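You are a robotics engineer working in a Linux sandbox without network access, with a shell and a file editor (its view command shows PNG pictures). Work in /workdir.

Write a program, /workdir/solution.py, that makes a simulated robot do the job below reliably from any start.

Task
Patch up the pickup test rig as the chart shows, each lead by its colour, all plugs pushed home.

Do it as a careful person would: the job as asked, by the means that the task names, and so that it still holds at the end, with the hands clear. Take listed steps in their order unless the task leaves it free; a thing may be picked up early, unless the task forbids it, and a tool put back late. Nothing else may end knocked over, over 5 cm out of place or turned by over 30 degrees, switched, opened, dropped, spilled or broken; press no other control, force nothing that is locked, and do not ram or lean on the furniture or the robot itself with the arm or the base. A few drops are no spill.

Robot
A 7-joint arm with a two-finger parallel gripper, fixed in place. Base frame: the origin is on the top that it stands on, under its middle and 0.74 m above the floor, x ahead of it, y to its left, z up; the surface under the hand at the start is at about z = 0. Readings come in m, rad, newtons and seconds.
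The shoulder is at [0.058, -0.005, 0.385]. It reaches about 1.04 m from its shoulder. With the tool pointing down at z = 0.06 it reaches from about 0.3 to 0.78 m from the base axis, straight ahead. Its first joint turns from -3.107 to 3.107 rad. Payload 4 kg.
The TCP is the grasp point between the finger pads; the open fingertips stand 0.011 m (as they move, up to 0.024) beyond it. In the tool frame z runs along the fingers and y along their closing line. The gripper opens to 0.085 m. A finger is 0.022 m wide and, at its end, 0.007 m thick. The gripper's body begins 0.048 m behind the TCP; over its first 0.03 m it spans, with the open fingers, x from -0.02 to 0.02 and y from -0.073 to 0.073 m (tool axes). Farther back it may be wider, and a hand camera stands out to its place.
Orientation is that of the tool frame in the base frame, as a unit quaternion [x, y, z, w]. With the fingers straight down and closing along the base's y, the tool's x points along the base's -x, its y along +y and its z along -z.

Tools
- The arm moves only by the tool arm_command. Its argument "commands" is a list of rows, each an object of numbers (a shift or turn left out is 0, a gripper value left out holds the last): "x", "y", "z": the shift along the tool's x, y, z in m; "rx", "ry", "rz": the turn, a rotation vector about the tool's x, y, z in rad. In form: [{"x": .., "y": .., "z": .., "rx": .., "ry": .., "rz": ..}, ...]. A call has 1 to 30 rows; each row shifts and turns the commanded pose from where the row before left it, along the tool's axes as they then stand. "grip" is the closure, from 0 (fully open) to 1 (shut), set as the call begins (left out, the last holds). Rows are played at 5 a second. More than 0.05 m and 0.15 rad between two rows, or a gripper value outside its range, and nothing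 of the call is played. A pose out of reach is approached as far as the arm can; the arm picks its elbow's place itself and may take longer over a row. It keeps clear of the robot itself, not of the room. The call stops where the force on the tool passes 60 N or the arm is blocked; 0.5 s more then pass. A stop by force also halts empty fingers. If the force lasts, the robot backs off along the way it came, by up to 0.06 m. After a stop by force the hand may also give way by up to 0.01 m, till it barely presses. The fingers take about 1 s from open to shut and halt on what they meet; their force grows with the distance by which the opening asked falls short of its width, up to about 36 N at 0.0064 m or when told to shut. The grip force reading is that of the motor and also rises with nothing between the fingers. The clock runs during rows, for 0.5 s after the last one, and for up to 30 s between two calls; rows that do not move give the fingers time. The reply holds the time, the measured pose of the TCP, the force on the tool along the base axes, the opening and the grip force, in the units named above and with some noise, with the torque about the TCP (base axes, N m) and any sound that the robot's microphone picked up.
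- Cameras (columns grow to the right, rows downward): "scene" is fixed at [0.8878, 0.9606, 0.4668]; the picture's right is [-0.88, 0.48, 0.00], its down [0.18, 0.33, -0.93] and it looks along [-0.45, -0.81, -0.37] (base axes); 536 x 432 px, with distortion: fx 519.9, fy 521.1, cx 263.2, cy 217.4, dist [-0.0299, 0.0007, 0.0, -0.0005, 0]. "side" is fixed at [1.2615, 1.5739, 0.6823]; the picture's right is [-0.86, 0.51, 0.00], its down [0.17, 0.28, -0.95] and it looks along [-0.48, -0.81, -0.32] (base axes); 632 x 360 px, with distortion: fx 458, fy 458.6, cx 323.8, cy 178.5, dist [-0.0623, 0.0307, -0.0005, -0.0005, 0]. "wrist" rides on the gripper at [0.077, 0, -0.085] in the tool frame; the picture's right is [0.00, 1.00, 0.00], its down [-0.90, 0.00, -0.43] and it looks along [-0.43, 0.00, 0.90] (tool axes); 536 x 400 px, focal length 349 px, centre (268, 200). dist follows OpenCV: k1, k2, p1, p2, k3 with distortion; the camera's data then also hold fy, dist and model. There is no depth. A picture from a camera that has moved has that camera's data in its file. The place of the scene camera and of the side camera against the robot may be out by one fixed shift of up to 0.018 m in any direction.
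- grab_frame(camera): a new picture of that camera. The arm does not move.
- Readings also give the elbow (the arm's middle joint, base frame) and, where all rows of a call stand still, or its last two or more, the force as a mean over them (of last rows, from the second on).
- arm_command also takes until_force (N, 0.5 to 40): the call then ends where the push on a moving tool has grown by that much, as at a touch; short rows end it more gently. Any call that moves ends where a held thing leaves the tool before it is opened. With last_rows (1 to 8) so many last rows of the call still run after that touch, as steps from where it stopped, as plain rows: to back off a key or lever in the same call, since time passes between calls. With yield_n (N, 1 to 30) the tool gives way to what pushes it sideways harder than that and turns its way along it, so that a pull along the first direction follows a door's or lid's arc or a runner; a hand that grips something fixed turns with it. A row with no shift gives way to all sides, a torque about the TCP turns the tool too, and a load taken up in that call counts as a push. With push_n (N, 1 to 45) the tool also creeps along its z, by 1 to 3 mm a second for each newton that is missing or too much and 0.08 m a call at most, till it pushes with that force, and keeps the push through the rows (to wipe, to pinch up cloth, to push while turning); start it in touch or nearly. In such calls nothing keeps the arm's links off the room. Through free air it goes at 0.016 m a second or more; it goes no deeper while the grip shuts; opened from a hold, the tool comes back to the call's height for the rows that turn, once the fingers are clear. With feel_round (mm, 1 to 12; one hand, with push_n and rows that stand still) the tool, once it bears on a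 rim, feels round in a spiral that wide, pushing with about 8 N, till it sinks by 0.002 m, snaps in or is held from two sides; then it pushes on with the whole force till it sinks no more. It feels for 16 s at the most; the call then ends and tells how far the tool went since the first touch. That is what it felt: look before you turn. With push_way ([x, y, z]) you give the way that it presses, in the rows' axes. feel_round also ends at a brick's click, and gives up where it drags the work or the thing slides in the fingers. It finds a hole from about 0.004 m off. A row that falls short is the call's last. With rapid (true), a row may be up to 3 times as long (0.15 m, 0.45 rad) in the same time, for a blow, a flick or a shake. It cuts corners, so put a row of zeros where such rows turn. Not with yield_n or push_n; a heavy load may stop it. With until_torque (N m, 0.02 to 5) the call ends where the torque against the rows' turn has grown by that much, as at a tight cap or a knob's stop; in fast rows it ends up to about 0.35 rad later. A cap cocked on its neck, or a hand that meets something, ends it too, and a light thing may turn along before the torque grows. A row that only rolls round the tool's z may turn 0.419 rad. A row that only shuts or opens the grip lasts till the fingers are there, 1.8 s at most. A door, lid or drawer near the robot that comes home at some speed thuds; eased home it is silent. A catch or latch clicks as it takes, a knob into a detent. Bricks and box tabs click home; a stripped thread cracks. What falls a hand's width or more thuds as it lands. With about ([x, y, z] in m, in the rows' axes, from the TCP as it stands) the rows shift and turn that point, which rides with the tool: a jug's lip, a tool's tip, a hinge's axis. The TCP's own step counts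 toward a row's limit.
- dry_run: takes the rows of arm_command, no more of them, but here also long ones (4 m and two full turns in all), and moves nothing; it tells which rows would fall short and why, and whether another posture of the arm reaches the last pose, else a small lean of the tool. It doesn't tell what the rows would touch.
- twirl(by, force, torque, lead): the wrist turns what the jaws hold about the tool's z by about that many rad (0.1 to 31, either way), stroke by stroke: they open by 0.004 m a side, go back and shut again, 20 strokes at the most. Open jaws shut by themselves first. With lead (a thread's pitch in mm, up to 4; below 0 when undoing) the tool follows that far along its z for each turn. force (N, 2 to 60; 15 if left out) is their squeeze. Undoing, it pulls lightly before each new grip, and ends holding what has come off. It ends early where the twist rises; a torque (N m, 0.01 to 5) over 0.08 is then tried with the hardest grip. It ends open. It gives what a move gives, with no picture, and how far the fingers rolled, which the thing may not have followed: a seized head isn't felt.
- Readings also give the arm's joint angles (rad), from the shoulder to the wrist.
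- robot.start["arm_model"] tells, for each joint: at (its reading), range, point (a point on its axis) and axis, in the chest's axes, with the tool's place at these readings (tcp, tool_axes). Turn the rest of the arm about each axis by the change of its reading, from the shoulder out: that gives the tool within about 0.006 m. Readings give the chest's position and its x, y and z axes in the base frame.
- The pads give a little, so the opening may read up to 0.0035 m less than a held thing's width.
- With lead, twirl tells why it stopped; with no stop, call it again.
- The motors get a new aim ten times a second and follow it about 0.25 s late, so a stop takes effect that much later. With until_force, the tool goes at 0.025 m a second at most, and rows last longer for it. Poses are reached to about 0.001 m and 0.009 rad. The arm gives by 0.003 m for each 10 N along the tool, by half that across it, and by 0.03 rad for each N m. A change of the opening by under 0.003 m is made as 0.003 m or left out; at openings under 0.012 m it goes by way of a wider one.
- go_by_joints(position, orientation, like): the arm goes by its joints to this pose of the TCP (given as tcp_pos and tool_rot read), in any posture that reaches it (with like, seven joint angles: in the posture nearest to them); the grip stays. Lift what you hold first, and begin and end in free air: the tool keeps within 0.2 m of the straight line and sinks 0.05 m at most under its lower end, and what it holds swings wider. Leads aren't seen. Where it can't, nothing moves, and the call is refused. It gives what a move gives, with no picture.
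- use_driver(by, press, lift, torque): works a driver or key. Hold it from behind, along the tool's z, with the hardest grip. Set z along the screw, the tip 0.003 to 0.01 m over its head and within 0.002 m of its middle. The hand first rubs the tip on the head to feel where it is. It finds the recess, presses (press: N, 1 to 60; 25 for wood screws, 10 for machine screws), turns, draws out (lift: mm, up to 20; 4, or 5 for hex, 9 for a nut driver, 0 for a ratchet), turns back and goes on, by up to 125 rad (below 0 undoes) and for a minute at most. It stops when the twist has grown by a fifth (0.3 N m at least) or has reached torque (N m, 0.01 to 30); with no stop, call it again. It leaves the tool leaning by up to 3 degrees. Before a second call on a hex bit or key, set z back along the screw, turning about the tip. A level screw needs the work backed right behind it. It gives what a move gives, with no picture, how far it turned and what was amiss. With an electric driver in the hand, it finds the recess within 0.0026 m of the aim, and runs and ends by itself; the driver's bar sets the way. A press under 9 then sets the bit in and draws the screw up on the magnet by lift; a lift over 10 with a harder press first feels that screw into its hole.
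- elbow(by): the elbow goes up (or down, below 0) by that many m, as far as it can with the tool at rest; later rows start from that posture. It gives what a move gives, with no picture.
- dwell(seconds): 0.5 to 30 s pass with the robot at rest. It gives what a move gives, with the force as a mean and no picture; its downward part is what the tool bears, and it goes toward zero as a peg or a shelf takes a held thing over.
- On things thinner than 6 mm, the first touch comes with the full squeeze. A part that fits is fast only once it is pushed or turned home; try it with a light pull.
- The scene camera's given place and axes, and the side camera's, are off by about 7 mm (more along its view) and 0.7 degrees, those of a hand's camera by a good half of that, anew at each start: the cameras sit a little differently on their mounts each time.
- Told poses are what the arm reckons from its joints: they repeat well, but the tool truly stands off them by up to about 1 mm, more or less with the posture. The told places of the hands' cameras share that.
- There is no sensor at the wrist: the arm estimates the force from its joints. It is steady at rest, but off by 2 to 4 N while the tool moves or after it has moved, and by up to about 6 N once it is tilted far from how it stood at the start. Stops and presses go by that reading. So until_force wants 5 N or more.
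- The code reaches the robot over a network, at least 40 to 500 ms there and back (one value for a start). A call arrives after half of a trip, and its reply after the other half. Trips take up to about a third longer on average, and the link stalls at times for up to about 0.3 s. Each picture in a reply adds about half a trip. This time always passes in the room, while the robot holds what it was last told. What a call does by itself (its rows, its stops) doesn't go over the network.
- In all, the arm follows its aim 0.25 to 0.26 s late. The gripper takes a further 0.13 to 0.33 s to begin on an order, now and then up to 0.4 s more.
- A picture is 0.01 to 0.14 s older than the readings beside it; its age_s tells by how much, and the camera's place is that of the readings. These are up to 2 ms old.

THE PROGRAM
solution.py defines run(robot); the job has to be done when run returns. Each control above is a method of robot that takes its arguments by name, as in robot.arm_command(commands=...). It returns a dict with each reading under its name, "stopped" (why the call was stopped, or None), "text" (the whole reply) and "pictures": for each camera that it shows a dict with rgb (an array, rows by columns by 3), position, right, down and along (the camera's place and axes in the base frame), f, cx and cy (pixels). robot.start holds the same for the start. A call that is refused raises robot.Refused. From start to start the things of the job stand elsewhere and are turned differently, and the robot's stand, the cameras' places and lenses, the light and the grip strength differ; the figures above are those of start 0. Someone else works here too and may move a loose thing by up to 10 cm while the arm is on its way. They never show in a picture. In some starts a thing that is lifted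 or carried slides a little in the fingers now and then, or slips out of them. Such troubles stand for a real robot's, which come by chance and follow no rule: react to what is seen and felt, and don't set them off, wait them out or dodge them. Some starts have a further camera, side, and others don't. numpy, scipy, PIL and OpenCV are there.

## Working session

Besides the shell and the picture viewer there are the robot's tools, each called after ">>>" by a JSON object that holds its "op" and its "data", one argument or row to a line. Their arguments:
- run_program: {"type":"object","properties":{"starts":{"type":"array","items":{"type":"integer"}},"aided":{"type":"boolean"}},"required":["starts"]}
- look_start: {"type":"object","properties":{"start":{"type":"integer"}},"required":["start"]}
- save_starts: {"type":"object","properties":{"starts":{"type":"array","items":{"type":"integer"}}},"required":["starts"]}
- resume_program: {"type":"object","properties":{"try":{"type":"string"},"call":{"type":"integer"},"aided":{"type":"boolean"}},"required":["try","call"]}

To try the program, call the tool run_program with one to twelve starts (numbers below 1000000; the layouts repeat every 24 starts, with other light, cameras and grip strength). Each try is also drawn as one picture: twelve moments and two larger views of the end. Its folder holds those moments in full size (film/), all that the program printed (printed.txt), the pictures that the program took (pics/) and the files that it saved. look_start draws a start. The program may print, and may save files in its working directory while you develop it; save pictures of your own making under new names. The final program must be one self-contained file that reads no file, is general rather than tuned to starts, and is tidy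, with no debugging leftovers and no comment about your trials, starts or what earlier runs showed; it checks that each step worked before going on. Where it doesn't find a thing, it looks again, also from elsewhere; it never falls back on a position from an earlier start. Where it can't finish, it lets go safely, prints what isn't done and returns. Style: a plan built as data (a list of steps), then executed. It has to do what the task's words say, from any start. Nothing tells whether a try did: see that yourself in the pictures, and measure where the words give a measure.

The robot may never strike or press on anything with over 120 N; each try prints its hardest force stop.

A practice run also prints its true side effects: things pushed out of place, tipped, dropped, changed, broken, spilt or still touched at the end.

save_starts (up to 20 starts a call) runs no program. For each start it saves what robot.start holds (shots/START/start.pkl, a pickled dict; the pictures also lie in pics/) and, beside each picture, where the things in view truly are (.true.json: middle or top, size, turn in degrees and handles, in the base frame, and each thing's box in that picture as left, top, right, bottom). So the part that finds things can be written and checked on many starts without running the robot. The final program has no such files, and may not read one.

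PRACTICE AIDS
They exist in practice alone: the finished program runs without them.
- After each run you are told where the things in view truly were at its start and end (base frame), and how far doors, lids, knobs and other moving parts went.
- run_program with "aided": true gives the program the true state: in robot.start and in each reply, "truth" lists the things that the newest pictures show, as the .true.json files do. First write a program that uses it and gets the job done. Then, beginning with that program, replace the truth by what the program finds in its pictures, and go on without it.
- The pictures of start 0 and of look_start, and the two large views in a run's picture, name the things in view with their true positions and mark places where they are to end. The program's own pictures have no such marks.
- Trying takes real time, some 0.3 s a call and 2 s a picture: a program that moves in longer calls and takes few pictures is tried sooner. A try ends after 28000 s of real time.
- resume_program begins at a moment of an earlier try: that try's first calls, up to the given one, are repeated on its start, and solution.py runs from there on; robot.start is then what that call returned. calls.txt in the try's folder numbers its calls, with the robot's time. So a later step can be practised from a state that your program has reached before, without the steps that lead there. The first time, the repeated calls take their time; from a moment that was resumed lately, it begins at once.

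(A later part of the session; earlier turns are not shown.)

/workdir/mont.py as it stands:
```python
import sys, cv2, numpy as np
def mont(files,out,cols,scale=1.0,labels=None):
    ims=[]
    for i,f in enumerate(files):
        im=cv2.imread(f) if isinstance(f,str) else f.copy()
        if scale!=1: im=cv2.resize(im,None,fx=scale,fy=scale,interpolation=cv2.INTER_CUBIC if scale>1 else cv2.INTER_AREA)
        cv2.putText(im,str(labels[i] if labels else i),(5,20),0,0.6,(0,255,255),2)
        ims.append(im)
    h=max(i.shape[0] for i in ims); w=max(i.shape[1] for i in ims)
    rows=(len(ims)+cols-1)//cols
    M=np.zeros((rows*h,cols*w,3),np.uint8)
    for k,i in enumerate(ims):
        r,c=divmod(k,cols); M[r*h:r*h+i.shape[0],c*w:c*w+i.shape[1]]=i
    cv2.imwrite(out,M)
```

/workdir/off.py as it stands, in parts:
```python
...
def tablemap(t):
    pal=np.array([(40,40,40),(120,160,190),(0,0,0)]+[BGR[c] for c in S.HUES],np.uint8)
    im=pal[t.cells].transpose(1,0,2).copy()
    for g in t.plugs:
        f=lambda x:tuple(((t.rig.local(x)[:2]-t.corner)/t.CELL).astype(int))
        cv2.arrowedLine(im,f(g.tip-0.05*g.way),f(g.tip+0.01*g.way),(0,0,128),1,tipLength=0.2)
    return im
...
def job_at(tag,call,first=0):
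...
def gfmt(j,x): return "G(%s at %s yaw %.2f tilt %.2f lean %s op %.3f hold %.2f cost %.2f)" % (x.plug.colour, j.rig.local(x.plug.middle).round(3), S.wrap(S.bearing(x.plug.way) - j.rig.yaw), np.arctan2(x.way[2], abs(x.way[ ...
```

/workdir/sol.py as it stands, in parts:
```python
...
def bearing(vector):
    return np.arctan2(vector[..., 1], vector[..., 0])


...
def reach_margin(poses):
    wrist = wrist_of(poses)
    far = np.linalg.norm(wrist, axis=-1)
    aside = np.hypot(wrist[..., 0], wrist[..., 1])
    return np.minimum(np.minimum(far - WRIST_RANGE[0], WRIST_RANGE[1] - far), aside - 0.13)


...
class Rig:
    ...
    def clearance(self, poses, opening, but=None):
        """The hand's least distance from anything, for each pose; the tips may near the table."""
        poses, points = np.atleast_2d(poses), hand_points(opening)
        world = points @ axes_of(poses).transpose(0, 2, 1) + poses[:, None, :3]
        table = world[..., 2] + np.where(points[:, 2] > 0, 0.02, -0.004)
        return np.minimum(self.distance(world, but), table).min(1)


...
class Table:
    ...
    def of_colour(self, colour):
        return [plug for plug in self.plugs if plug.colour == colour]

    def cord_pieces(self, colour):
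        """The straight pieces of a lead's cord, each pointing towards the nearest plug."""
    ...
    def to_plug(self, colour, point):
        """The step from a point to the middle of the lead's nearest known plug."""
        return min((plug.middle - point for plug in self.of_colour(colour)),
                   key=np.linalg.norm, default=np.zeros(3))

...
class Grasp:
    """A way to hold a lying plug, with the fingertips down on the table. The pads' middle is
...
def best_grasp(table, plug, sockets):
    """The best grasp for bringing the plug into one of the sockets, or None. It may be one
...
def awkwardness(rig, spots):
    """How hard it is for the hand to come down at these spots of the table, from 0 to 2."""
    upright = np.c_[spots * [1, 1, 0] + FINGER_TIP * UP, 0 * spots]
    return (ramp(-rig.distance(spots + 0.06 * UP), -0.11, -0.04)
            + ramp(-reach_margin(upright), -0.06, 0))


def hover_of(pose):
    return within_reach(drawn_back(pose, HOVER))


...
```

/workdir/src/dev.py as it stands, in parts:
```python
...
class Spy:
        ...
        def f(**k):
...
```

```bash
cd /workdir && cat off.py | head -120; cat src/dev.py; cat v1.py; cat lg.sh
```

```text
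import glob,pickle,cv2,numpy as np,os,re
np.set_printoptions(precision=4,suppress=True,linewidth=200)
import sol as S
from mont import mont
def rundir(tag): return sorted(glob.glob(f'/workdir/runs/{tag}'))[-1]
def datas(run):
    pk=sorted(glob.glob(run+'/p[0-9][0-9][0-9]*.pkl'),key=lambda s:int(re.findall(r'p(\d+)\.pkl',s)[0]))
    im=[x for x in sorted(glob.glob(run+'/pics/*_wrist.png'),key=lambda s:int(os.path.basename(s).split('_')[0])) if not os.path.basename(x).startswith('000_')]
    out={}
    for a,b in zip(pk,im):
        d=pickle.load(open(a,'rb')); d['file']=b; d['by']=d.get('by') or ['-']; out[int(re.findall(r'p(\d+)\.pkl',a)[0])]=d
    return out
def pic(d,mount=None,hide=True,wood=None):
    d=dict(d); d['rgb']=cv2.imread(d['file'])[...,::-1].copy()
    p=S.Picture(d,d['mount'] if mount is None else mount,wood if wood is not None else d.get('wood'))
    if hide: p.hide_fingers(d['width'])
    return p
def rig_of(d):
    r=S.Rig(*d['rig'][:3]); r.filled=d['rig'][3]; return r
BGR={'white':(255,255,255),'red':(0,0,255),'yellow':(0,255,255),'blue':(255,120,0),'green':(0,255,0),'purple':(255,0,200)}
def draw(p,plugs,scale=1):
    im=cv2.resize(p.rgb[...,::-1],None,fx=scale,fy=scale,interpolation=cv2.INTER_CUBIC)
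    for g in plugs:
        side=np.cross(g.way,S.UP); side/=np.linalg.norm(side)
        q=np.array([g.tip,g.tip-0.014*g.way+0.009*side,g.tip-0.05*g.way+0.009*side,g.tip-0.05*g.way-0.009*side,g.tip-0.014*g.way-0.009*side])
        px=((p.project(q)+0.5)*scale-0.5)
        cv2.polylines(im,[(px*16).astype(np.int32)],True,BGR[g.colour],1,cv2.LINE_AA,4)

    return im
def tablemap(t):
    pal=np.array([(40,40,40),(120,160,190),(0,0,0)]+[BGR[c] for c in S.HUES],np.uint8)
    im=pal[t.cells].transpose(1,0,2).copy()
    for g in t.plugs:
        f=lambda x:tuple(((t.rig.local(x)[:2]-t.corner)/t.CELL).astype(int))
        cv2.arrowedLine(im,f(g.tip-0.05*g.way),f(g.tip+0.01*g.way),(0,0,128),1,tipLength=0.2)
    return im
def crops(run,keys=None,out='tmp/m.png',box=(195,345,228,308),scale=2,cols=10,by=('take','insert')):
    D=datas(rundir(run)); ims=[];lb=[]
    for k,d in D.items():
        if (keys is None and d['by'] and d['by'][0] in by) or (keys is not None and k in keys):
            ims.append(cv2.imread(d['file'])[box[0]:box[1],box[2]:box[3]]); lb.append(f"{k}{d['by'][0][0]}")
    mont(ims,out,cols,scale,lb); return lb
class Fake:
    class Refused(Exception): pass
    def __init__(s,start): s.start=start; s.J=S.Joints(start); s.calls=[]
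    def reply(s,q,w=0.026):
        (p,),(ax,),_=s.J.forward(np.array([q],float))
        return {'joint angles':list(q),'tcp_pos':p.tolist(),'tool_rot':S.Rotation.from_matrix(ax).as_quat().tolist(),'gripper_width':w,'stopped':None}
    def go_by_joints(s,position,like,orientation): s.calls.append(like); s.last=s.reply(like); return s.last
    def arm_command(s,**k): return s.last
def job_at(tag,call,first=0):
    run=rundir(tag); D=datas(run); f=Fake(pickle.load(open('/workdir/shots/1/start.pkl','rb'))); j=S.Job(f)
    ks=[k for k in D if k<=call]; last=D[ks[-1]]; j.rig=rig_of(last); j.mount=last['mount']; j.table=S.Table(j.rig)
    j.wiring={'white':[0,2],'red':[1,4],'yellow':[3,8],'blue':[5,9],'green':[6,10],'purple':[7,11]}
    for k in ks:
        d=D[k]
        if k>=first and d['by'][0] in('scan','close_in','put_down','measure_rig'):
            j.rig.filled=d['rig'][3]; j.table.update(pic(d,mount=j.mount))
        if d['by'][0]=='take': j.table.forget(d['held'][0])
    j.rig.filled=dict(last['rig'][3])
    for l in open(run+'/log.txt'):
        m=re.search(r'#(\d+) t=.*w=(\S+) q=(\[.*?\])',l)
        if m and int(m.group(1))<=call: q=eval(m.group(3)); w=float(m.group(2))
    f.last=j.arm.reply=f.reply(q,w); j.arm.aim=j.arm.pose(); j.arm.opening=w
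    return j
def gfmt(j,x): return "G(%s at %s yaw %.2f tilt %.2f lean %s op %.3f hold %.2f cost %.2f)" % (x.plug.colour, j.rig.local(x.plug.middle).round(3), S.wrap(S.bearing(x.plug.way) - j.rig.yaw), np.arctan2(x.way[2], abs(x.way[0])), np.round(x.pose[4:], 2), x.opening, x.hold, x.cost) + ("" if x.direct else " INDIRECT") + (" CORD" if x.plug.radius < 0.004 else "") if x else 'None'


# ================================================================ development aids
import pickle, time as _time, os as _os, traceback as _tb, sys as _sys
_log = open("log.txt", "w"); _T0 = _time.time(); _N = [0]; _J = [None]; _D = [0]
np.set_printoptions(precision=4, suppress=True, linewidth=200)
def log(*a): print(*a, file=_log, flush=True)
def _loc(p):
    j = _J[0]
    return np.round(j.rig.local(p) if j.rig is not None else p, 4).tolist()
class Spy:
    def __init__(s, r): s.r = r; s.start = r.start; s.Refused = r.Refused; s.n = 0
    def __getattr__(s, name):
        def f(**k):
            s.n += 1
            if _J[0].arm.reply.get("t", 0) > 2200: log("TIME CAP"); raise SystemExit
            try: r = getattr(s.r, name)(**k)
            except s.r.Refused as e:
                log("    #%d REFUSED" % s.n, name, str(e)[:300], np.round(k.get("position", []), 3), np.round(k.get("like", []), 2)); raise
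            if name == "grab_frame" and k["camera"] != "wrist": pass
            elif name == "grab_frame":
                d = dict(r["pictures"][k["camera"]]); d.pop("rgb"); j = _J[0]
                d["width"] = j.arm.width(); d["mount"] = j.mount; d["truth"] = r.get("truth"); d["wood"] = j.wood
                d["rig"] = None if j.rig is None else (j.rig.origin[0], j.rig.origin[1], j.rig.yaw, dict(j.rig.filled))
                d["held"] = None if j.held is None else (j.held.plug.colour, j.held.tip.copy(), j.held.way.copy())
                fr = _sys._getframe(); names = []
                while fr: names.append(fr.f_code.co_name); fr = fr.f_back
                d["by"] = [n for n in names if hasattr(Job, n) and n not in ("picture", "view", "frame")][:2]
                pickle.dump(d, open("p%03d.pkl" % s.n, "wb")); log("    #%d picture" % s.n, d["by"])
            elif name == "dry_run":
                if r.get("would fall short"): log("    #%d dry:" % s.n, r["would fall short"][:200])
            else:
                log("    #%d t=%.0f n=%d adz=%s F=%s w=%.4f q=%s %s %s" % (s.n, r["t"], len(k.get("commands", [])), _loc(r["tcp_pos"]), r["contact_force"], r["gripper_width"], np.round(r["joint angles"], 1).tolist(), (r["stopped"] or "")[:110], r.get("heard", "")))
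            return r
        return f
_init = Job.__init__
def _init2(self, robot): _J[0] = self; _init(self, Spy(robot))
Job.__init__ = _init2
def _fmt(x):
    if isinstance(x, Grasp): return "G(%s at %s yaw %.2f tilt %.2f lean %s op %.3f hold %.2f cost %.2f tip %s)" % (x.plug.colour, _loc(x.plug.middle), wrap(bearing(x.plug.way) - _J[0].rig.yaw), np.arctan2(x.way[2], abs(x.way[0])), np.round(x.pose[4:], 2), x.opening, x.hold, x.cost, np.round(x.tip, 4)) + ("" if x.direct else " INDIRECT") + (" CORD" if x.plug.radius < 0.004 else "")
    if isinstance(x, np.ndarray): return str(np.round(x, 4).tolist()) if x.size < 8 else "arr"
    if isinstance(x, dict) and len(x) and not isinstance(next(iter(x)), str): return " ".join("%s:%s" % (k, _fmt(v)) for k, v in x.items())
    if isinstance(x, (tuple, list)): return "(" + ", ".join(map(_fmt, x[:6])) + ")"
    if isinstance(x, (float, np.floating)): return "%.4f" % x
    if isinstance(x, (Picture, Rig, Table)) or callable(x) or hasattr(x, "gi_frame"): return "_"
    return str(x)[:140]
def _wrap(owner, name, enter=True):
    f = getattr(owner, name, None) if owner else globals().get(name)
    if f is None: return
    def g(*a, **k):
        args = _fmt(a[1:] if owner else a)
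        if enter: log(" " * _D[0] + ">", name, args)
        _D[0] += 1
        try: r = f(*a, **k)
        except Trouble as t: _D[0] -= 1; log(" " * _D[0] + "!", name, t); raise
        except Exception: log(_tb.format_exc()); raise
        _D[0] -= 1
        if r is not None or not enter: log(" " * _D[0] + "=", name, "" if enter else args, _fmt(r))
        return r
    setattr(owner, name, g) if owner else globals().__setitem__(name, g)
for _n in "locate_rig measure_rig read_chart survey plug_in close_in search take hang lay_towards_socket swing_to_socket insert push_home let_go recover unplug take_at_socket put_down inspect check_seats retire".split(): _wrap(Job, _n)
for _n in "pin_at touch_down seat_in lay".split(): _wrap(Job, _n, False)
for _n in "find_rig fit_socket_row chart_middle read_chart order_of_leads".split(): _wrap(None, _n, False)
_corr = Grasp.correct
def _corr2(self, picture):
    t, w = self.tip.copy(), self.way.copy(); _corr(self, picture)
    log(" " * _D[0] + "= correct d=%s tip=%s tilt %.3f -> %.3f" % (np.round((self.tip - t) * 1e3, 1), np.round(self.tip * 1e3, 1), np.arctan2(w[2], -w[0]), np.arctan2(self.way[2], -self.way[0])))
Grasp.correct = _corr2
_cal = calibrate
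def calibrate(s, rig):
    r = _cal(s, rig); log("  = calibrate", ["%d:%d-%d" % (len(x[1]), min(x[1], default=-1), max(x[1], default=-1)) for x in s], np.round(r[0] * 1e3, 1), "%.2f" % r[1], rig.origin[:2], "%.4f" % rig.yaw); return r
_run = run
def run(robot):
    _run(robot); log("END real %.0f" % (_time.time() - _T0))
from off import *
import sys
# v1.py tag:key[,key..] ... -> montage; 'b' prefix = last picture before that call
ims=[];lb=[]
scale=float(os.environ.get('SC',0.7)); cols=int(os.environ.get('C',4)); box=eval(os.environ.get('BOX','(0,400,0,536)'))
for a in sys.argv[1:]:
    tag,keys=a.split(':'); D=datas(rundir(tag if '_' in tag else '*_start'+tag))
    for k in keys.split(','):
        k=max(x for x in D if x<=int(k[1:])) if k[0]=='b' else min(x for x in D if x>=int(k))
        ims.append(cv2.imread(D[k]['file'])[box[0]:box[1],box[2]:box[3]]); lb.append(f'{tag[-3:]}:{k}{D[k]["by"][0][:2]}')
mont(ims,'tmp/m.png',cols,scale,lb)
#!/bin/bash
# lg.sh run [from-call to-call] : compact log
f=$(ls -d /workdir/runs/$1 | tail -1)/log.txt
if [ -z "$2" ]; then grep -v -E '^ +#[0-9]+ (t=|picture)' $f | grep -v difficulty | cut -c1-${W:-190}; 
else awk -v a=$2 -v b=$3 '{ if (match($0,/#[0-9]+/)) n=substr($0,RSTART+1,RLENGTH-1)+0; if (n>=a && n<=b) print }' $f | sed 's/: the push on the tool grew by as much as was asked.*/ TOUCH/; s/stopped in row/stop/' | cut -c1-${W:-190}; fi
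```

```bash
cd /workdir && W=150 ./lg.sh '017_start42' 160 176; SC=1 C=3 python3 v1.py 42:b168,341,b353,361,b420,b610
```

```text
    #160 t=348 n=6 adz=[-0.0897, 0.0486, 0.0621] F=[-0.2, 0.6, 0.3] w=0.0109 q=[-0.1, 0.8, -0.0, 2.5, -0.6, -0.0, -2.4]  
    #161 picture ['insert', 'plug_in']
  = correct d=[-0.3 -0.1  0.8] tip=[-36.5  -0.4  17.7] tilt -0.085 -> -0.064
    #162 t=350 n=2 adz=[-0.0902, 0.0436, 0.0617] F=[-0.5, -0.7, 1.0] w=0.0109 q=[-0.1, 0.8, -0.0, 2.5, -0.6, -0.1, -2.4]  
    #163 t=354 n=21 adz=[-0.0902, 0.0255, 0.0617] F=[-1.9, -1.3, -0.4] w=0.0109 q=[-0.1, 0.8, 0.0, 2.4, -0.6, 0.0, -2.4] stop 19: the force on the too
  = pin_at (3) [0.0003, -0.0097, -0.0005]
 > push_home (3)
    #164 t=359 n=19 adz=[-0.0904, 0.0152, 0.0605] F=[-2.5, -2.2, -0.2] w=0.0109 q=[0.0, 0.8, 0.1, 2.3, -0.6, 0.1, -2.4] stop 19: the force on the tool
  > let_go ()
    #165 t=359 n=1 adz=[-0.0904, 0.0152, 0.0605] F=[-2.3, -1.9, 0.1] w=0.0109 q=[0.0, 0.8, 0.1, 2.3, -0.6, 0.1, -2.4]  
    #166 t=361 n=1 adz=[-0.0904, 0.0152, 0.0605] F=[-2.0, -1.5, 0.1] w=0.0195 q=[0.0, 0.8, 0.1, 2.3, -0.6, 0.1, -2.4]  
    #167 t=362 n=6 adz=[-0.0907, 0.0096, 0.1208] F=[-0.2, -1.0, 0.8] w=0.0195 q=[0.2, 0.6, 0.4, 2.3, -0.5, 0.4, -2.5]  
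    #168 picture ['push_home', 'plug_in']
  = seat_in (_, 3) 0.0003
> plug_in (white, 1)
 > close_in (white)
! plug_in no plug of the lead lies where it can be taken
> recover ()
 > let_go ()
    #169 t=365 n=1 adz=[-0.0904, 0.0097, 0.1214] F=[-0.2, -0.9, 1.1] w=0.0195 q=[0.2, 0.6, 0.4, 2.3, -0.5, 0.4, -2.5]  
> plug_in (white, 1)
 > close_in (white)
! plug_in no plug of the lead lies where it can be taken
> recover ()
 > let_go ()
    #170 t=368 n=1 adz=[-0.0904, 0.0096, 0.1214] F=[-0.5, -1.0, 1.1] w=0.0195 q=[0.2, 0.6, 0.4, 2.3, -0.5, 0.4, -2.5]  
> plug_in (white, 1)
 > close_in (white)
! plug_in no plug of the lead lies where it can be taken
> recover ()
 > let_go ()
    #171 t=371 n=1 adz=[-0.0904, 0.0096, 0.1214] F=[-0.4, -1.0, 1.1] w=0.0195 q=[0.2, 0.6, 0.4, 2.3, -0.5, 0.4, -2.5]  
> plug_in (white, 1)
 > close_in (white)
! plug_in no plug of the lead lies where it can be taken
> recover ()
 > let_go ()
    #172 t=374 n=1 adz=[-0.0904, 0.0096, 0.1214] F=[-0.5, -0.9, 1.1] w=0.0195 q=[0.2, 0.6, 0.4, 2.3, -0.5, 0.4, -2.5]  
> plug_in (white, 2)
 > close_in (white)
! plug_in no plug of the lead lies where it can be taken
> recover ()
 > let_go ()
    #173 t=376 n=1 adz=[-0.0904, 0.0096, 0.1214] F=[-0.4, -0.9, 1.2] w=0.0195 q=[0.2, 0.6, 0.4, 2.3, -0.5, 0.4, -2.5]  
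> plug_in (white, 2)
 > close_in (white)
! plug_in no plug of the lead lies where it can be taken
> recover ()
 > let_go ()
    #174 t=379 n=1 adz=[-0.0904, 0.0096, 0.1214] F=[-0.5, -0.8, 1.1] w=0.0195 q=[0.2, 0.6, 0.4, 2.3, -0.5, 0.4, -2.5]  
> plug_in (white, 2)
 > close_in (white)
! plug_in no plug of the lead lies where it can be taken
> recover ()
 > let_go ()
    #175 t=382 n=1 adz=[-0.0904, 0.0096, 0.1214] F=[-0.5, -0.8, 1.2] w=0.0195 q=[0.2, 0.6, 0.4, 2.3, -0.5, 0.4, -2.5]  
> plug_in (white, 2)
 > close_in (white)
! plug_in no plug of the lead lies where it can be taken
> recover ()
 > let_go ()
    #176 t=384 n=1 adz=[-0.0904, 0.0096, 0.1214] F=[-0.3, -0.9, 1.1] w=0.0195 q=[0.2, 0.6, 0.4, 2.3, -0.5, 0.4, -2.5]  
> plug_in (red, 1)
 > close_in (red)
```

View /workdir/tmp/m.png

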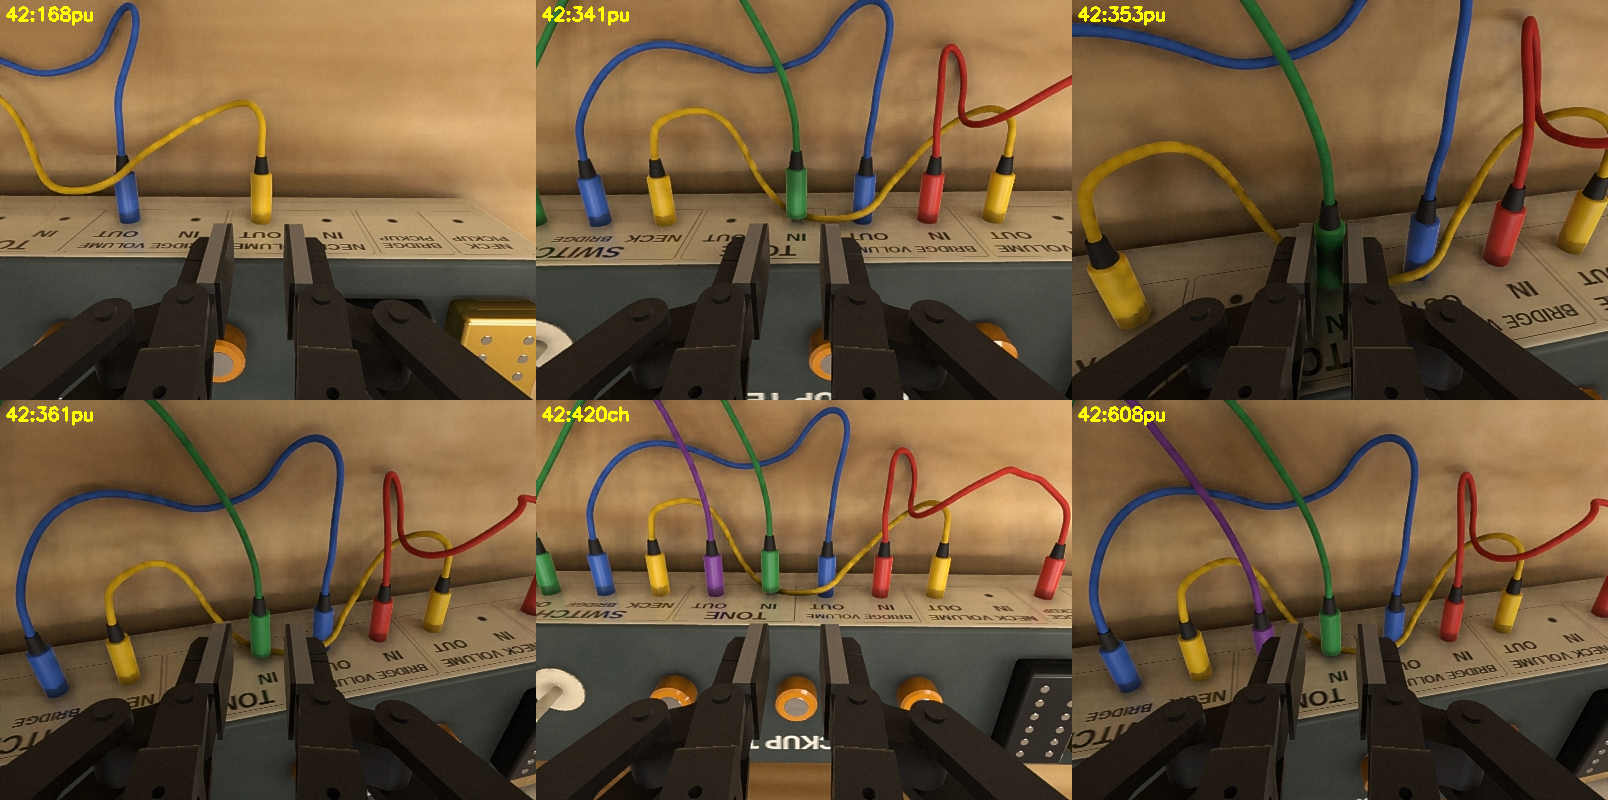

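```bash
cd /workdir && cat > t28.py <<'E'
from off import *
j=job_at('017_start42',168)
t=j.table
print([(p.colour,p.middle.round(3),round(S.bearing(p.way),2)) for p in t.of_colour('white')])
for p in t.of_colour('white'): print(gfmt(j,S.best_grasp(t,p,[0,2])))
ps=t.cord_pieces('white'); print(len(ps))
for p in ps: print(p.middle.round(3),round(S.bearing(p.way),2),S.awkwardness(j.rig,p.middle[None]).round(2),np.linalg.norm(t.to_plug('white',p.middle)).round(3),gfmt(j,S.best_grasp(t,p,[0,2])))
cv2.imwrite('tmp/m.png',tablemap(t))
E
python3 t28.py
```

```text
[('white', array([0.154, 0.062, 0.006]), np.float64(-1.48)), ('white', array([0.194, 0.065, 0.006]), np.float64(-1.51))]
None
None
38
[0.167 0.218 0.003] -0.28 [1.98] 0.156 G(white at [-0.334  0.177  0.003] yaw -0.28 tilt -0.26 lean [0.07 0.25] op 0.026 hold 0.17 cost 2.72) INDIRECT CORD
[0.182 0.206 0.003] -1.07 [1.76] 0.142 None
[0.184 0.203 0.003] -1.16 [1.74] 0.139 None
[0.185 0.201 0.003] -1.21 [1.73] 0.137 None
[0.186 0.199 0.003] -1.28 [1.72] 0.134 None
[0.187 0.195 0.003] -1.34 [1.7] 0.13 None
[0.188 0.192 0.003] -1.37 [1.69] 0.127 None
[0.188 0.189 0.003] -1.4 [1.68] 0.124 None
[0.189 0.185 0.003] -1.43 [1.67] 0.121 None
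[0.144 0.183 0.003] -1.49 [2.] 0.121 None
[0.144 0.18  0.003] -1.47 [2.] 0.118 None
[0.19  0.175 0.003] -1.52 [1.66] 0.11 None
[0.145 0.173 0.003] -1.43 [2.] 0.111 None
[0.19  0.169 0.003] -1.55 [1.65] 0.105 None
[0.146 0.164 0.003] -1.42 [2.] 0.102 None
[0.147 0.161 0.003] -1.44 [2.] 0.098 None
[0.19  0.16  0.003] -1.54 [1.65] 0.096 None
[0.147 0.157 0.003] -1.43 [2.] 0.095 None
[0.191 0.153 0.003] -1.53 [1.65] 0.088 None
[0.148 0.149 0.003] -1.43 [2.] 0.087 None
[0.191 0.146 0.003] -1.53 [1.64] 0.081 None
[0.191 0.142 0.003] -1.53 [1.64] 0.077 None
[0.191 0.139 0.003] -1.53 [1.64] 0.074 None
[0.191 0.135 0.003] -1.53 [1.64] 0.071 None
[0.191 0.132 0.003] -1.54 [1.64] 0.068 None
[0.191 0.13  0.003] -1.56 [1.64] 0.065 None
[0.191 0.127 0.003] -1.57 [1.64] 0.063 None
[0.15  0.126 0.003] -1.55 [2.] 0.064 None
[0.15  0.125 0.003] -1.55 [2.] 0.063 None
[0.15  0.122 0.003] -1.55 [2.] 0.06 None
[0.15  0.119 0.003] -1.54 [2.] 0.056 None
[0.15  0.116 0.003] -1.53 [2.] 0.053 None
[0.15  0.112 0.003] -1.53 [2.] 0.05 None
[0.192 0.107 0.003] -1.56 [1.63] 0.043 None
[0.151 0.106 0.003] -1.52 [2.] 0.044 None
[0.192 0.104 0.003] -1.54 [1.63] 0.04 None
[0.192 0.097 0.003] -1.52 [1.63] 0.032 None
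[-0.11   0.018  0.003] 1.66 [2.] 0.268 None
```

View /workdir/tmp/m.png

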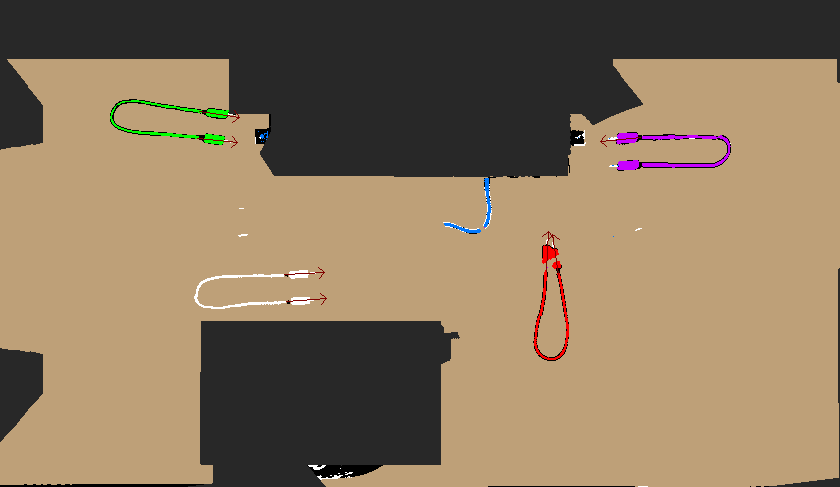

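```bash
cd /workdir && cat > t28.py <<'E'
from off import *
import itertools
j=job_at('017_start42',168)
t=j.table; rig=j.rig
p=t.of_colour('white')[1]
for tilt in (0.26,0.35,0.44,0.52,0.62,0.7,0.8):
  for fl in (0,1):
    s=''
    for roll in (-0.32,-0.24,-0.16,-0.08,0,0.08,0.16,0.24,0.32):
        best=None
        for back in (0.016,0.02,0.024,0.028,0.031,0.034,0.037,0.041):
            g=S.Grasp(p,tilt*(-1 if fl else 1),roll,back,0.018,fl)
            r=(g.hold,S.reach_margin(g.pose),rig.clearance([g.pose,S.hover_of(g.pose)],g.opening).min(),back)
            if best is None or r[0]>best[0]: best=r
        if best[1]>-0.005: s+=' r%.2f(h%.2f m%.3f c%.3f b%.3f)'%(roll,*best)
    print(tilt,fl,s)
E
python3 t28.py
```

```text
0.26 0  r-0.32(h0.00 m0.028 c0.016 b0.024) r-0.24(h0.06 m0.003 c0.017 b0.020)
0.26 1  r0.24(h0.06 m0.001 c0.017 b0.016) r0.32(h0.00 m0.024 c0.016 b0.016)
0.35 0  r-0.32(h0.00 m0.041 c0.016 b0.020) r-0.24(h0.05 m0.017 c0.016 b0.016) r-0.16(h0.13 m0.005 c0.010 b0.028)
0.35 1  r0.16(h0.13 m0.002 c0.010 b0.024) r0.24(h0.05 m0.020 c0.016 b0.020) r0.32(h0.00 m0.043 c0.016 b0.024)
0.44 0  r-0.32(h0.00 m0.060 c0.015 b0.024) r-0.24(h0.04 m0.036 c0.016 b0.016) r-0.16(h0.12 m0.020 c0.009 b0.020) r-0.08(h0.23 m0.004 c0.003 b0.020)
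0.44 1  r0.08(h0.23 m0.007 c0.002 b0.024) r0.16(h0.12 m0.023 c0.009 b0.024) r0.24(h0.04 m0.044 c0.016 b0.028) r0.32(h0.00 m0.058 c0.015 b0.020)
0.52 0  r-0.32(h0.00 m0.074 c0.014 b0.020) r-0.24(h0.04 m0.056 c0.015 b0.020) r-0.16(h0.11 m0.040 c0.008 b0.020) r-0.08(h0.22 m0.031 c0.001 b0.028) r0.00(h0.35 m0.009 c-0.004 b0.016) r0.08(h0.22 m0.005 c-0.009 b0.024)
0.52 1  r-0.08(h0.22 m0.005 c-0.009 b0.024) r0.00(h0.35 m0.009 c-0.004 b0.016) r0.08(h0.22 m0.022 c0.002 b0.016) r0.16(h0.11 m0.040 c0.008 b0.020) r0.24(h0.04 m0.053 c0.015 b0.016) r0.32(h0.00 m0.074 c0.014 b0.020)
0.62 0  r-0.32(h0.00 m0.098 c0.013 b0.024) r-0.24(h0.04 m0.079 c0.013 b0.020) r-0.16(h0.11 m0.062 c0.007 b0.016) r-0.08(h0.21 m0.052 c0.001 b0.020) r0.00(h0.33 m0.041 c-0.004 b0.020) r0.08(h0.21 m0.035 c-0.009 b0.024) r0.16(h0.11 m0.029 c-0.016 b0.024) r0.24(h0.04 m0.017 c-0.023 b0.016) r0.32(h0.00 m0.023 c-0.030 b0.024)
0.62 1  r-0.32(h0.00 m0.023 c-0.030 b0.024) r-0.24(h0.04 m0.021 c-0.023 b0.020) r-0.16(h0.11 m0.029 c-0.016 b0.024) r-0.08(h0.21 m0.032 c-0.009 b0.020) r0.00(h0.33 m0.041 c-0.004 b0.020) r0.08(h0.21 m0.052 c0.001 b0.020) r0.16(h0.11 m0.065 c0.007 b0.020) r0.24(h0.04 m0.079 c0.013 b0.020) r0.32(h0.00 m0.098 c0.013 b0.024)
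0.7 0  r-0.32(h0.00 m0.116 c0.011 b0.024) r-0.24(h0.04 m0.102 c0.011 b0.024) r-0.16(h0.11 m0.086 c0.006 b0.020) r-0.08(h0.21 m0.071 c0.000 b0.016) r0.00(h0.33 m0.068 c-0.005 b0.024) r0.08(h0.21 m0.060 c-0.011 b0.024) r0.16(h0.11 m0.051 c-0.017 b0.020) r0.24(h0.04 m0.048 c-0.023 b0.020) r0.32(h0.00 m0.046 c-0.029 b0.020)
0.7 1  r-0.32(h0.00 m0.046 c-0.029 b0.020) r-0.24(h0.04 m0.051 c-0.023 b0.024) r-0.16(h0.11 m0.051 c-0.017 b0.020) r-0.08(h0.21 m0.060 c-0.011 b0.024) r0.00(h0.33 m0.068 c-0.005 b0.024) r0.08(h0.21 m0.078 c-0.000 b0.024) r0.16(h0.11 m0.086 c0.006 b0.020) r0.24(h0.04 m0.096 c0.012 b0.016) r0.32(h0.00 m0.113 c0.012 b0.020)
0.8 0  r-0.32(h0.00 m0.139 c-0.002 b0.024) r-0.24(h0.04 m0.124 c-0.001 b0.020) r-0.16(h0.12 m0.116 c-0.001 b0.024) r-0.08(h0.23 m0.100 c-0.000 b0.016) r0.00(h0.34 m0.091 c-0.008 b0.016) r0.08(h0.23 m0.091 c-0.015 b0.024) r0.16(h0.12 m0.080 c-0.022 b0.016) r0.24(h0.04 m0.077 c-0.029 b0.016) r0.32(h0.00 m0.076 c-0.035 b0.016)
0.8 1  r-0.32(h0.00 m0.076 c-0.035 b0.016) r-0.24(h0.04 m0.077 c-0.029 b0.016) r-0.16(h0.12 m0.080 c-0.022 b0.016) r-0.08(h0.23 m0.091 c-0.015 b0.024) r0.00(h0.34 m0.097 c-0.008 b0.024) r0.08(h0.23 m0.100 c-0.000 b0.016) r0.16(h0.12 m0.110 c0.004 b0.016) r0.24(h0.04 m0.121 c0.010 b0.016) r0.32(h0.00 m0.139 c0.010 b0.024)
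```

```bash
cd /workdir && for a in "46 82 135" "52 294 350" "55 163 215"; do set -- $a; echo == $1; W=170 ./lg.sh "017_start$1" $2 $3 | grep -E "correct|pin_at|close_in |calibr|> insert|seat_in|!" ; grep calibrate runs/017_start$1/log.txt | tail -1; done
```

```text
== 46
 = close_in  G(white at [-0.163, 0.238, 0.0055] yaw -1.65 tilt 0.00 lean [ 0. -0.] op 0.026 hold 0.84 cost -0.03 tip [-0.034   0.      0.0185])
  = correct d=[ 1.  -0.6 12.7] tip=[-32.9  -0.6  30.9] tilt 0.002 -> 0.328
 > insert (0, [0.6276, 0.2672, 0.0607, -0.7838, -0.2313, -0.232])
  = correct d=[ 1.9 -0.  -0.4] tip=[-31.   -0.7  30.5] tilt 0.328 -> 0.314
  = pin_at (0) [-0.0005, -0.0006, -0.0002]
  = correct d=[ 0.1 -0.   0. ] tip=[-30.9  -0.7  30.5] tilt 0.314 -> 0.315
  = pin_at (0) [0.0007, -0.0006, -0.0014]
  = correct d=[0.  0.  0.1] tip=[-30.9  -0.6  30.6] tilt 0.315 -> 0.316
  = pin_at (0) [0.0007, -0.0005, 0.0031]
  = correct d=[-0.  -0.   0.1] tip=[-30.9  -0.6  30.7] tilt 0.316 -> 0.319
  = pin_at (0) [0.001, -0.0008, 0.0011]
  = correct d=[ 0.  -0.   0.1] tip=[-30.9  -0.6  30.7] tilt 0.319 -> 0.320
  = pin_at (0) [-0.0009, -0.0004, -0.0029]
  = correct d=[ 0.  -0.   0.1] tip=[-30.8  -0.6  30.8] tilt 0.320 -> 0.322
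  = pin_at (0) [-0.0013, -0.0009, 0.0016]
  = correct d=[ 0.1 -0.   0. ] tip=[-30.7  -0.6  30.8] tilt 0.322 -> 0.323
  = pin_at (0) [0.0017, -0.0007, -0.0028]
 ! insert the pin does not find its socket
! plug_in the pin does not find its socket
  = calibrate ['10:0-9', '5:0-5', '5:6-11', '12:0-11'] [ 0.2  1.7 -6.5 -0.9 -0.7  0.1] 0.30 [0.5165 0.0975] 5.4994
== 52
 = close_in  G(purple at [0.261, 0.0442, 0.0055] yaw 1.05 tilt 0.00 lean [ 0. -0.] op 0.026 hold 0.84 cost -0.03 tip [-0.034   0.      0.0185])
  = correct d=[ 0.9 -1.4 -0.9] tip=[-33.3  -1.4  17.3] tilt 0.000 -> -0.027
 > insert (11, [0.3147, -0.1628, 0.0603, -6.2775, -0.0002, 0.0274])
  = correct d=[-0.1 -0.   0.6] tip=[-33.4  -1.4  17.9] tilt -0.027 -> -0.012
  = pin_at (11) [-0.0001, 0.0006, 0.0001]
  = correct d=[ 0. -0.  0.] tip=[-33.4  -1.4  17.9] tilt -0.012 -> -0.012
  = pin_at (11) [-0.0005, 0.0023, -0.0031]
  = correct d=[-0.1 -0.   0.1] tip=[-33.4  -1.4  18. ] tilt -0.012 -> -0.008
  = pin_at (11) [0.0005, 0.0009, 0.001]
  = correct d=[ 0.1 -0.   0. ] tip=[-33.4  -1.4  18.1] tilt -0.008 -> -0.008
  = pin_at (11) [-0.0003, 0.0021, 0.003]
  = correct d=[ 0.  -0.   0.3] tip=[-33.3  -1.4  18.3] tilt -0.008 -> -0.000
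  = pin_at (11) [0.0, 0.0016, -0.0012]
  = correct d=[ 0.1 -0.  -0.1] tip=[-33.3  -1.4  18.2] tilt -0.000 -> -0.004
  = pin_at (11) [-0.0023, 0.002, 0.0]
  = correct d=[-0.1 -0.   0.1] tip=[-33.3  -1.4  18.3] tilt -0.004 -> -0.000
  = pin_at (11) [0.0014, 0.0015, -0.0004]
 ! insert the pin does not find its socket
! plug_in the pin does not find its socket
  = calibrate ['11:1-11', '5:0-5', '5:6-11', '10:0-9'] [ 2.3 -1.2 -3.2  0.   1.6 -0.5] 0.22 [0.3464 0.034 ] 0.0057
== 55
 = close_in  G(yellow at [0.174, 0.2975, 0.0055] yaw -3.09 tilt -0.09 lean [ 0.01 -0.09] op 0.026 hold 0.67 cost 0.46 tip [-0.0369  0.      0.0161])
  = correct d=[ 0.5 -1.2  3.1] tip=[-36.4  -1.2  19.2] tilt -0.090 -> -0.017
 > insert (3, [0.3094, -0.0289, 0.0616, -6.2768, 0.1999, 0.0179])
  = correct d=[-0.1 -0.   1.3] tip=[-36.5  -1.2  20.5] tilt -0.017 -> 0.017
  = pin_at (3) [-0.0002, -0.0029, -0.0014]
  = correct d=[ 0.2  0.  -0.3] tip=[-36.3  -1.2  20.2] tilt 0.017 -> 0.009
  = pin_at (3) [0.0002, -0.0018, 0.003]
  = correct d=[ 0.  -0.   0.1] tip=[-36.3  -1.2  20.4] tilt 0.009 -> 0.013
  = pin_at (3) [-0.0006, -0.0026, -0.0014]
  = correct d=[ 0.  -0.   0.1] tip=[-36.3  -1.2  20.5] tilt 0.013 -> 0.017
  = pin_at (3) [-0.0002, -0.0019, 0.0023]
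  = correct d=[-0.  -0.  -0.1] tip=[-36.3  -1.2  20.4] tilt 0.017 -> 0.013
  = pin_at (3) [0.0008, -0.0021, 0.0011]
  = correct d=[ 0. -0.  0.] tip=[-36.3  -1.2  20.4] tilt 0.013 -> 0.013
  = pin_at (3) [-0.0009, -0.0018, 0.0001]
  = correct d=[ 0.  -0.   0.1] tip=[-36.3  -1.2  20.5] tilt 0.013 -> 0.017
  = pin_at (3) [-0.0003, -0.0103, -0.0028]
  = seat_in (_, 3) 0.0003
 > close_in (green)
 = close_in  G(green at [-0.2629, 0.0485, 0.0055] yaw -1.36 tilt 0.00 lean [ 0. -0.] op 0.026 hold 0.84 cost -0.03 tip [-0.034   0.      0.0185])
  = calibrate ['12:0-11', '3:2-4', '5:6-11', '12:0-11'] [ 0.7 -5.6 -5.2  6.8  0.1 -0.3] 0.37 [ 0.3459 -0.116 ] 0.0047
```

```bash
cd /workdir && for a in "46 82 135" "52 294 350" "55 163 215"; do set -- $a; echo == $1; W=170 ./lg.sh "017_start$1" $2 $3 | grep -E "picture" | tr -d '\n' | sed 's/picture//g; s/  */ /g; s/, .plug_in.//g'; echo; done
```

```text
== 46
 #82 ['close_in'] #87 ['take'] #96 ['insert'] #100 ['insert'] #104 ['insert'] #108 ['insert'] #112 ['insert'] #116 ['insert'] #120 ['insert']
== 52
 #294 ['close_in'] #299 ['take'] #308 ['insert'] #312 ['insert'] #316 ['insert'] #320 ['insert'] #325 ['insert'] #329 ['insert'] #334 ['insert']
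== 55
 #163 ['close_in'] #168 ['take'] #174 ['insert'] #178 ['insert'] #182 ['insert'] #186 ['insert'] #190 ['insert'] #194 ['insert'] #198 ['insert'] #205 ['push_home'] #211 ['close_in']
```

```bash
cd /workdir && SC=2 C=4 BOX='(150,350,170,370)' python3 v1.py 46:82,87,96,104 52:294,299,308,320 55:163,168,174,198
```

```text
(no output)
```

View /workdir/tmp/m.png

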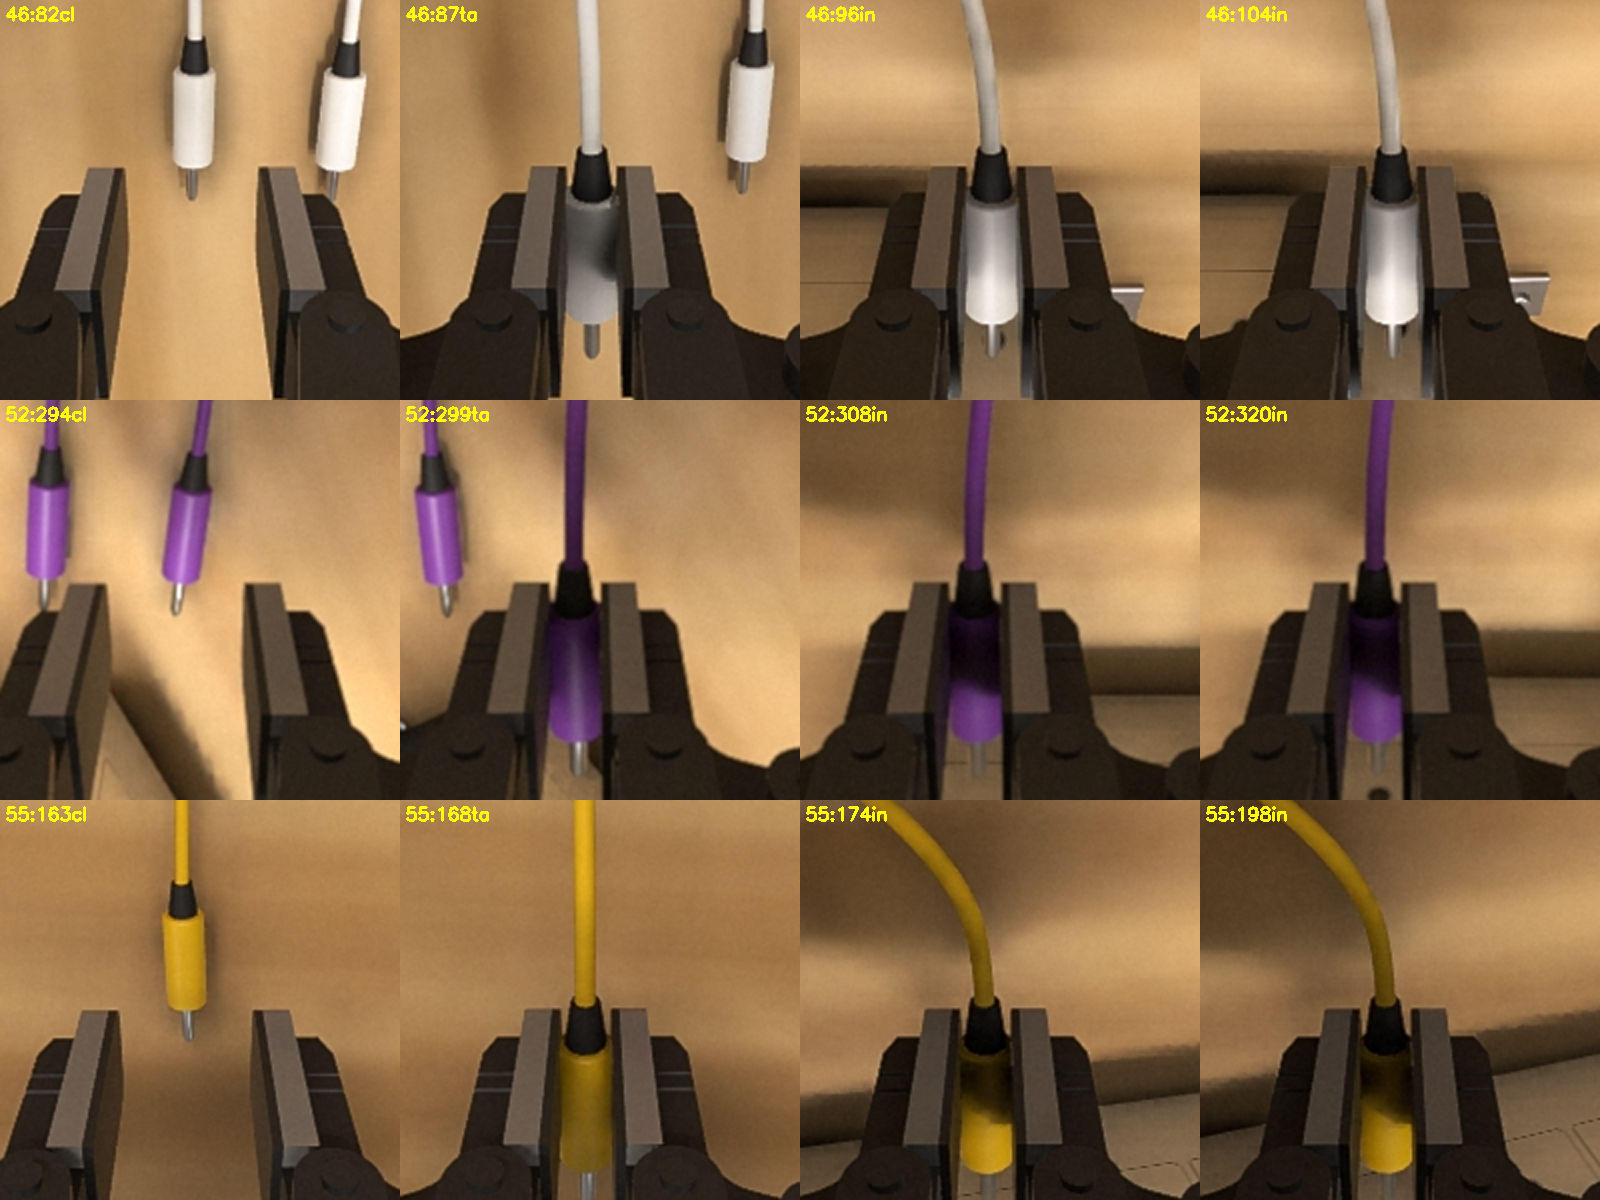

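```bash
cd /workdir && W=210 ./lg.sh "017_start52" 306 338 | grep -E "#|pin_at" | sed 's/q=\[[^]]*\]//' | cut -c1-130;  W=210 ./lg.sh "017_start55" 172 204 | grep -E "stop|pin_at" | sed 's/q=\[[^]]*\]//' | cut -c1-130
```

```text
    #306 t=835 n=0 adz=[0.1966, 0.0566, 0.11] F=[-0.1, 1.0, 0.3] w=0.0109   
    #307 t=838 n=6 adz=[0.1967, 0.0466, 0.0605] F=[-1.1, 1.1, -0.7] w=0.0109   
    #308 picture ['insert', 'plug_in']
    #309 t=840 n=2 adz=[0.1967, 0.0415, 0.0602] F=[-0.8, 0.3, 0.6] w=0.0109   
    #310 t=843 n=21 adz=[0.1965, 0.0337, 0.0605] F=[-2.0, 2.1, -0.3] w=0.0109  stop 11: the force on the tool changed by as much a
  = pin_at (11) [-0.0001, 0.0006, 0.0001]
    #311 t=845 n=2 adz=[0.1963, 0.0455, 0.0604] F=[-0.6, 0.5, -0.7] w=0.0109   
    #312 picture ['insert', 'plug_in']
    #313 t=847 n=2 adz=[0.1965, 0.0413, 0.0577] F=[0.4, 1.5, -1.6] w=0.0109   
    #314 t=850 n=21 adz=[0.196, 0.0354, 0.0572] F=[-1.3, 1.2, -0.3] w=0.0109  stop 10: the force on the tool changed by as much as
  = pin_at (11) [-0.0005, 0.0023, -0.0031]
    #315 t=851 n=2 adz=[0.1967, 0.0463, 0.0579] F=[-1.6, 0.1, 0.7] w=0.0109   
    #316 picture ['insert', 'plug_in']
    #317 t=854 n=2 adz=[0.1973, 0.0406, 0.063] F=[-1.3, 1.5, -0.6] w=0.0109   
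    #318 t=856 n=21 adz=[0.1973, 0.0342, 0.0613] F=[-0.5, 0.5, -1.2] w=0.0109  stop 10: the force on the tool changed by as much a
  = pin_at (11) [0.0005, 0.0009, 0.001]
    #319 t=858 n=2 adz=[0.1969, 0.0454, 0.063] F=[-0.1, 0.7, 0.3] w=0.0109   
    #320 picture ['insert', 'plug_in']
    #321 t=860 n=2 adz=[0.1959, 0.0412, 0.0644] F=[-0.5, -0.1, -0.3] w=0.0109   
    #322 t=862 n=2 adz=[0.1959, 0.0411, 0.0632] F=[-0.4, 2.3, 0.5] w=0.0109   
    #323 t=865 n=21 adz=[0.196, 0.0352, 0.0635] F=[-0.9, 0.6, -2.4] w=0.0109  stop 11: the force on the tool changed by as much as
  = pin_at (11) [-0.0003, 0.0021, 0.003]
    #324 t=866 n=2 adz=[0.1963, 0.0458, 0.0632] F=[-1.2, 1.7, -0.6] w=0.0109   
    #325 picture ['insert', 'plug_in']
    #326 t=868 n=2 adz=[0.1981, 0.0412, 0.0591] F=[-1.1, 1.0, 0.9] w=0.0109   
    #327 t=872 n=21 adz=[0.1966, 0.0349, 0.0591] F=[0.0, 2.1, 0.7] w=0.0109  stop 10: the force on the tool changed by as much as 
  = pin_at (11) [0.0, 0.0016, -0.0012]
    #328 t=873 n=2 adz=[0.1979, 0.0463, 0.0586] F=[-0.6, 1.3, 0.3] w=0.0109   
    #329 picture ['insert', 'plug_in']
    #330 t=875 n=2 adz=[0.1964, 0.0408, 0.0608] F=[-1.7, 2.2, 1.1] w=0.0109   
    #331 t=876 n=2 adz=[0.1949, 0.0411, 0.0605] F=[-1.0, 1.4, -0.3] w=0.0109   
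    #332 t=880 n=21 adz=[0.1944, 0.0351, 0.0605] F=[-1.4, 0.5, -0.4] w=0.0109  stop 10: the force on the tool changed by as much a
  = pin_at (11) [-0.0023, 0.002, 0.0]
    #333 t=881 n=2 adz=[0.1943, 0.0465, 0.0606] F=[-0.4, 1.1, 0.1] w=0.0109   
    #334 picture ['insert', 'plug_in']
    #335 t=883 n=2 adz=[0.1987, 0.0413, 0.0586] F=[-1.0, 1.3, -0.2] w=0.0109   
    #336 t=886 n=21 adz=[0.198, 0.0349, 0.0597] F=[-1.5, 2.4, 2.1] w=0.0109  stop 10: the force on the tool changed by as much as 
  = pin_at (11) [0.0014, 0.0015, -0.0004]
    #337 t=888 n=2 adz=[0.1993, 0.0455, 0.0592] F=[0.2, 2.2, -0.8] w=0.0109   
    #338 t=891 n=0 adz=[0.199, 0.0734, 0.2299] F=[-0.8, -0.2, -0.9] w=0.0109   
    #176 t=394 n=21 adz=[-0.0856, 0.0336, 0.0605] F=[-1.7, 2.3, -0.5] w=0.0109  stop 14: the force on the tool changed by as much 
  = pin_at (3) [-0.0002, -0.0029, -0.0014]
    #180 t=400 n=21 adz=[-0.0851, 0.035, 0.0639] F=[-1.2, 1.6, 2.4] w=0.0109  stop 12: the force on the tool changed by as much as
  = pin_at (3) [0.0002, -0.0018, 0.003]
    #184 t=406 n=21 adz=[-0.0858, 0.0337, 0.0603] F=[-2.4, 2.8, 0.0] w=0.0109  stop 13: the force on the tool changed by as much a
  = pin_at (3) [-0.0006, -0.0026, -0.0014]
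    #188 t=411 n=21 adz=[-0.0854, 0.0348, 0.0636] F=[-0.9, 1.6, 1.1] w=0.0109  stop 13: the force on the tool changed by as much a
  = pin_at (3) [-0.0002, -0.0019, 0.0023]
    #192 t=417 n=21 adz=[-0.0845, 0.0346, 0.0623] F=[-2.3, 3.0, 0.9] w=0.0109  stop 12: the force on the tool changed by as much a
  = pin_at (3) [0.0008, -0.0021, 0.0011]
    #196 t=422 n=21 adz=[-0.0861, 0.0346, 0.0617] F=[-3.4, 2.7, 2.0] w=0.0109  stop 12: the force on the tool changed by as much a
  = pin_at (3) [-0.0009, -0.0018, 0.0001]
    #200 t=429 n=21 adz=[-0.0856, 0.0263, 0.0587] F=[-3.0, 3.9, 3.2] w=0.0109  stop 18: the force on the tool changed by as much a
  = pin_at (3) [-0.0003, -0.0103, -0.0028]
    #201 t=433 n=19 adz=[-0.0858, 0.0205, 0.0589] F=[-2.0, 3.7, 0.4] w=0.0109  stop 15: the force on the tool changed by as much a
```

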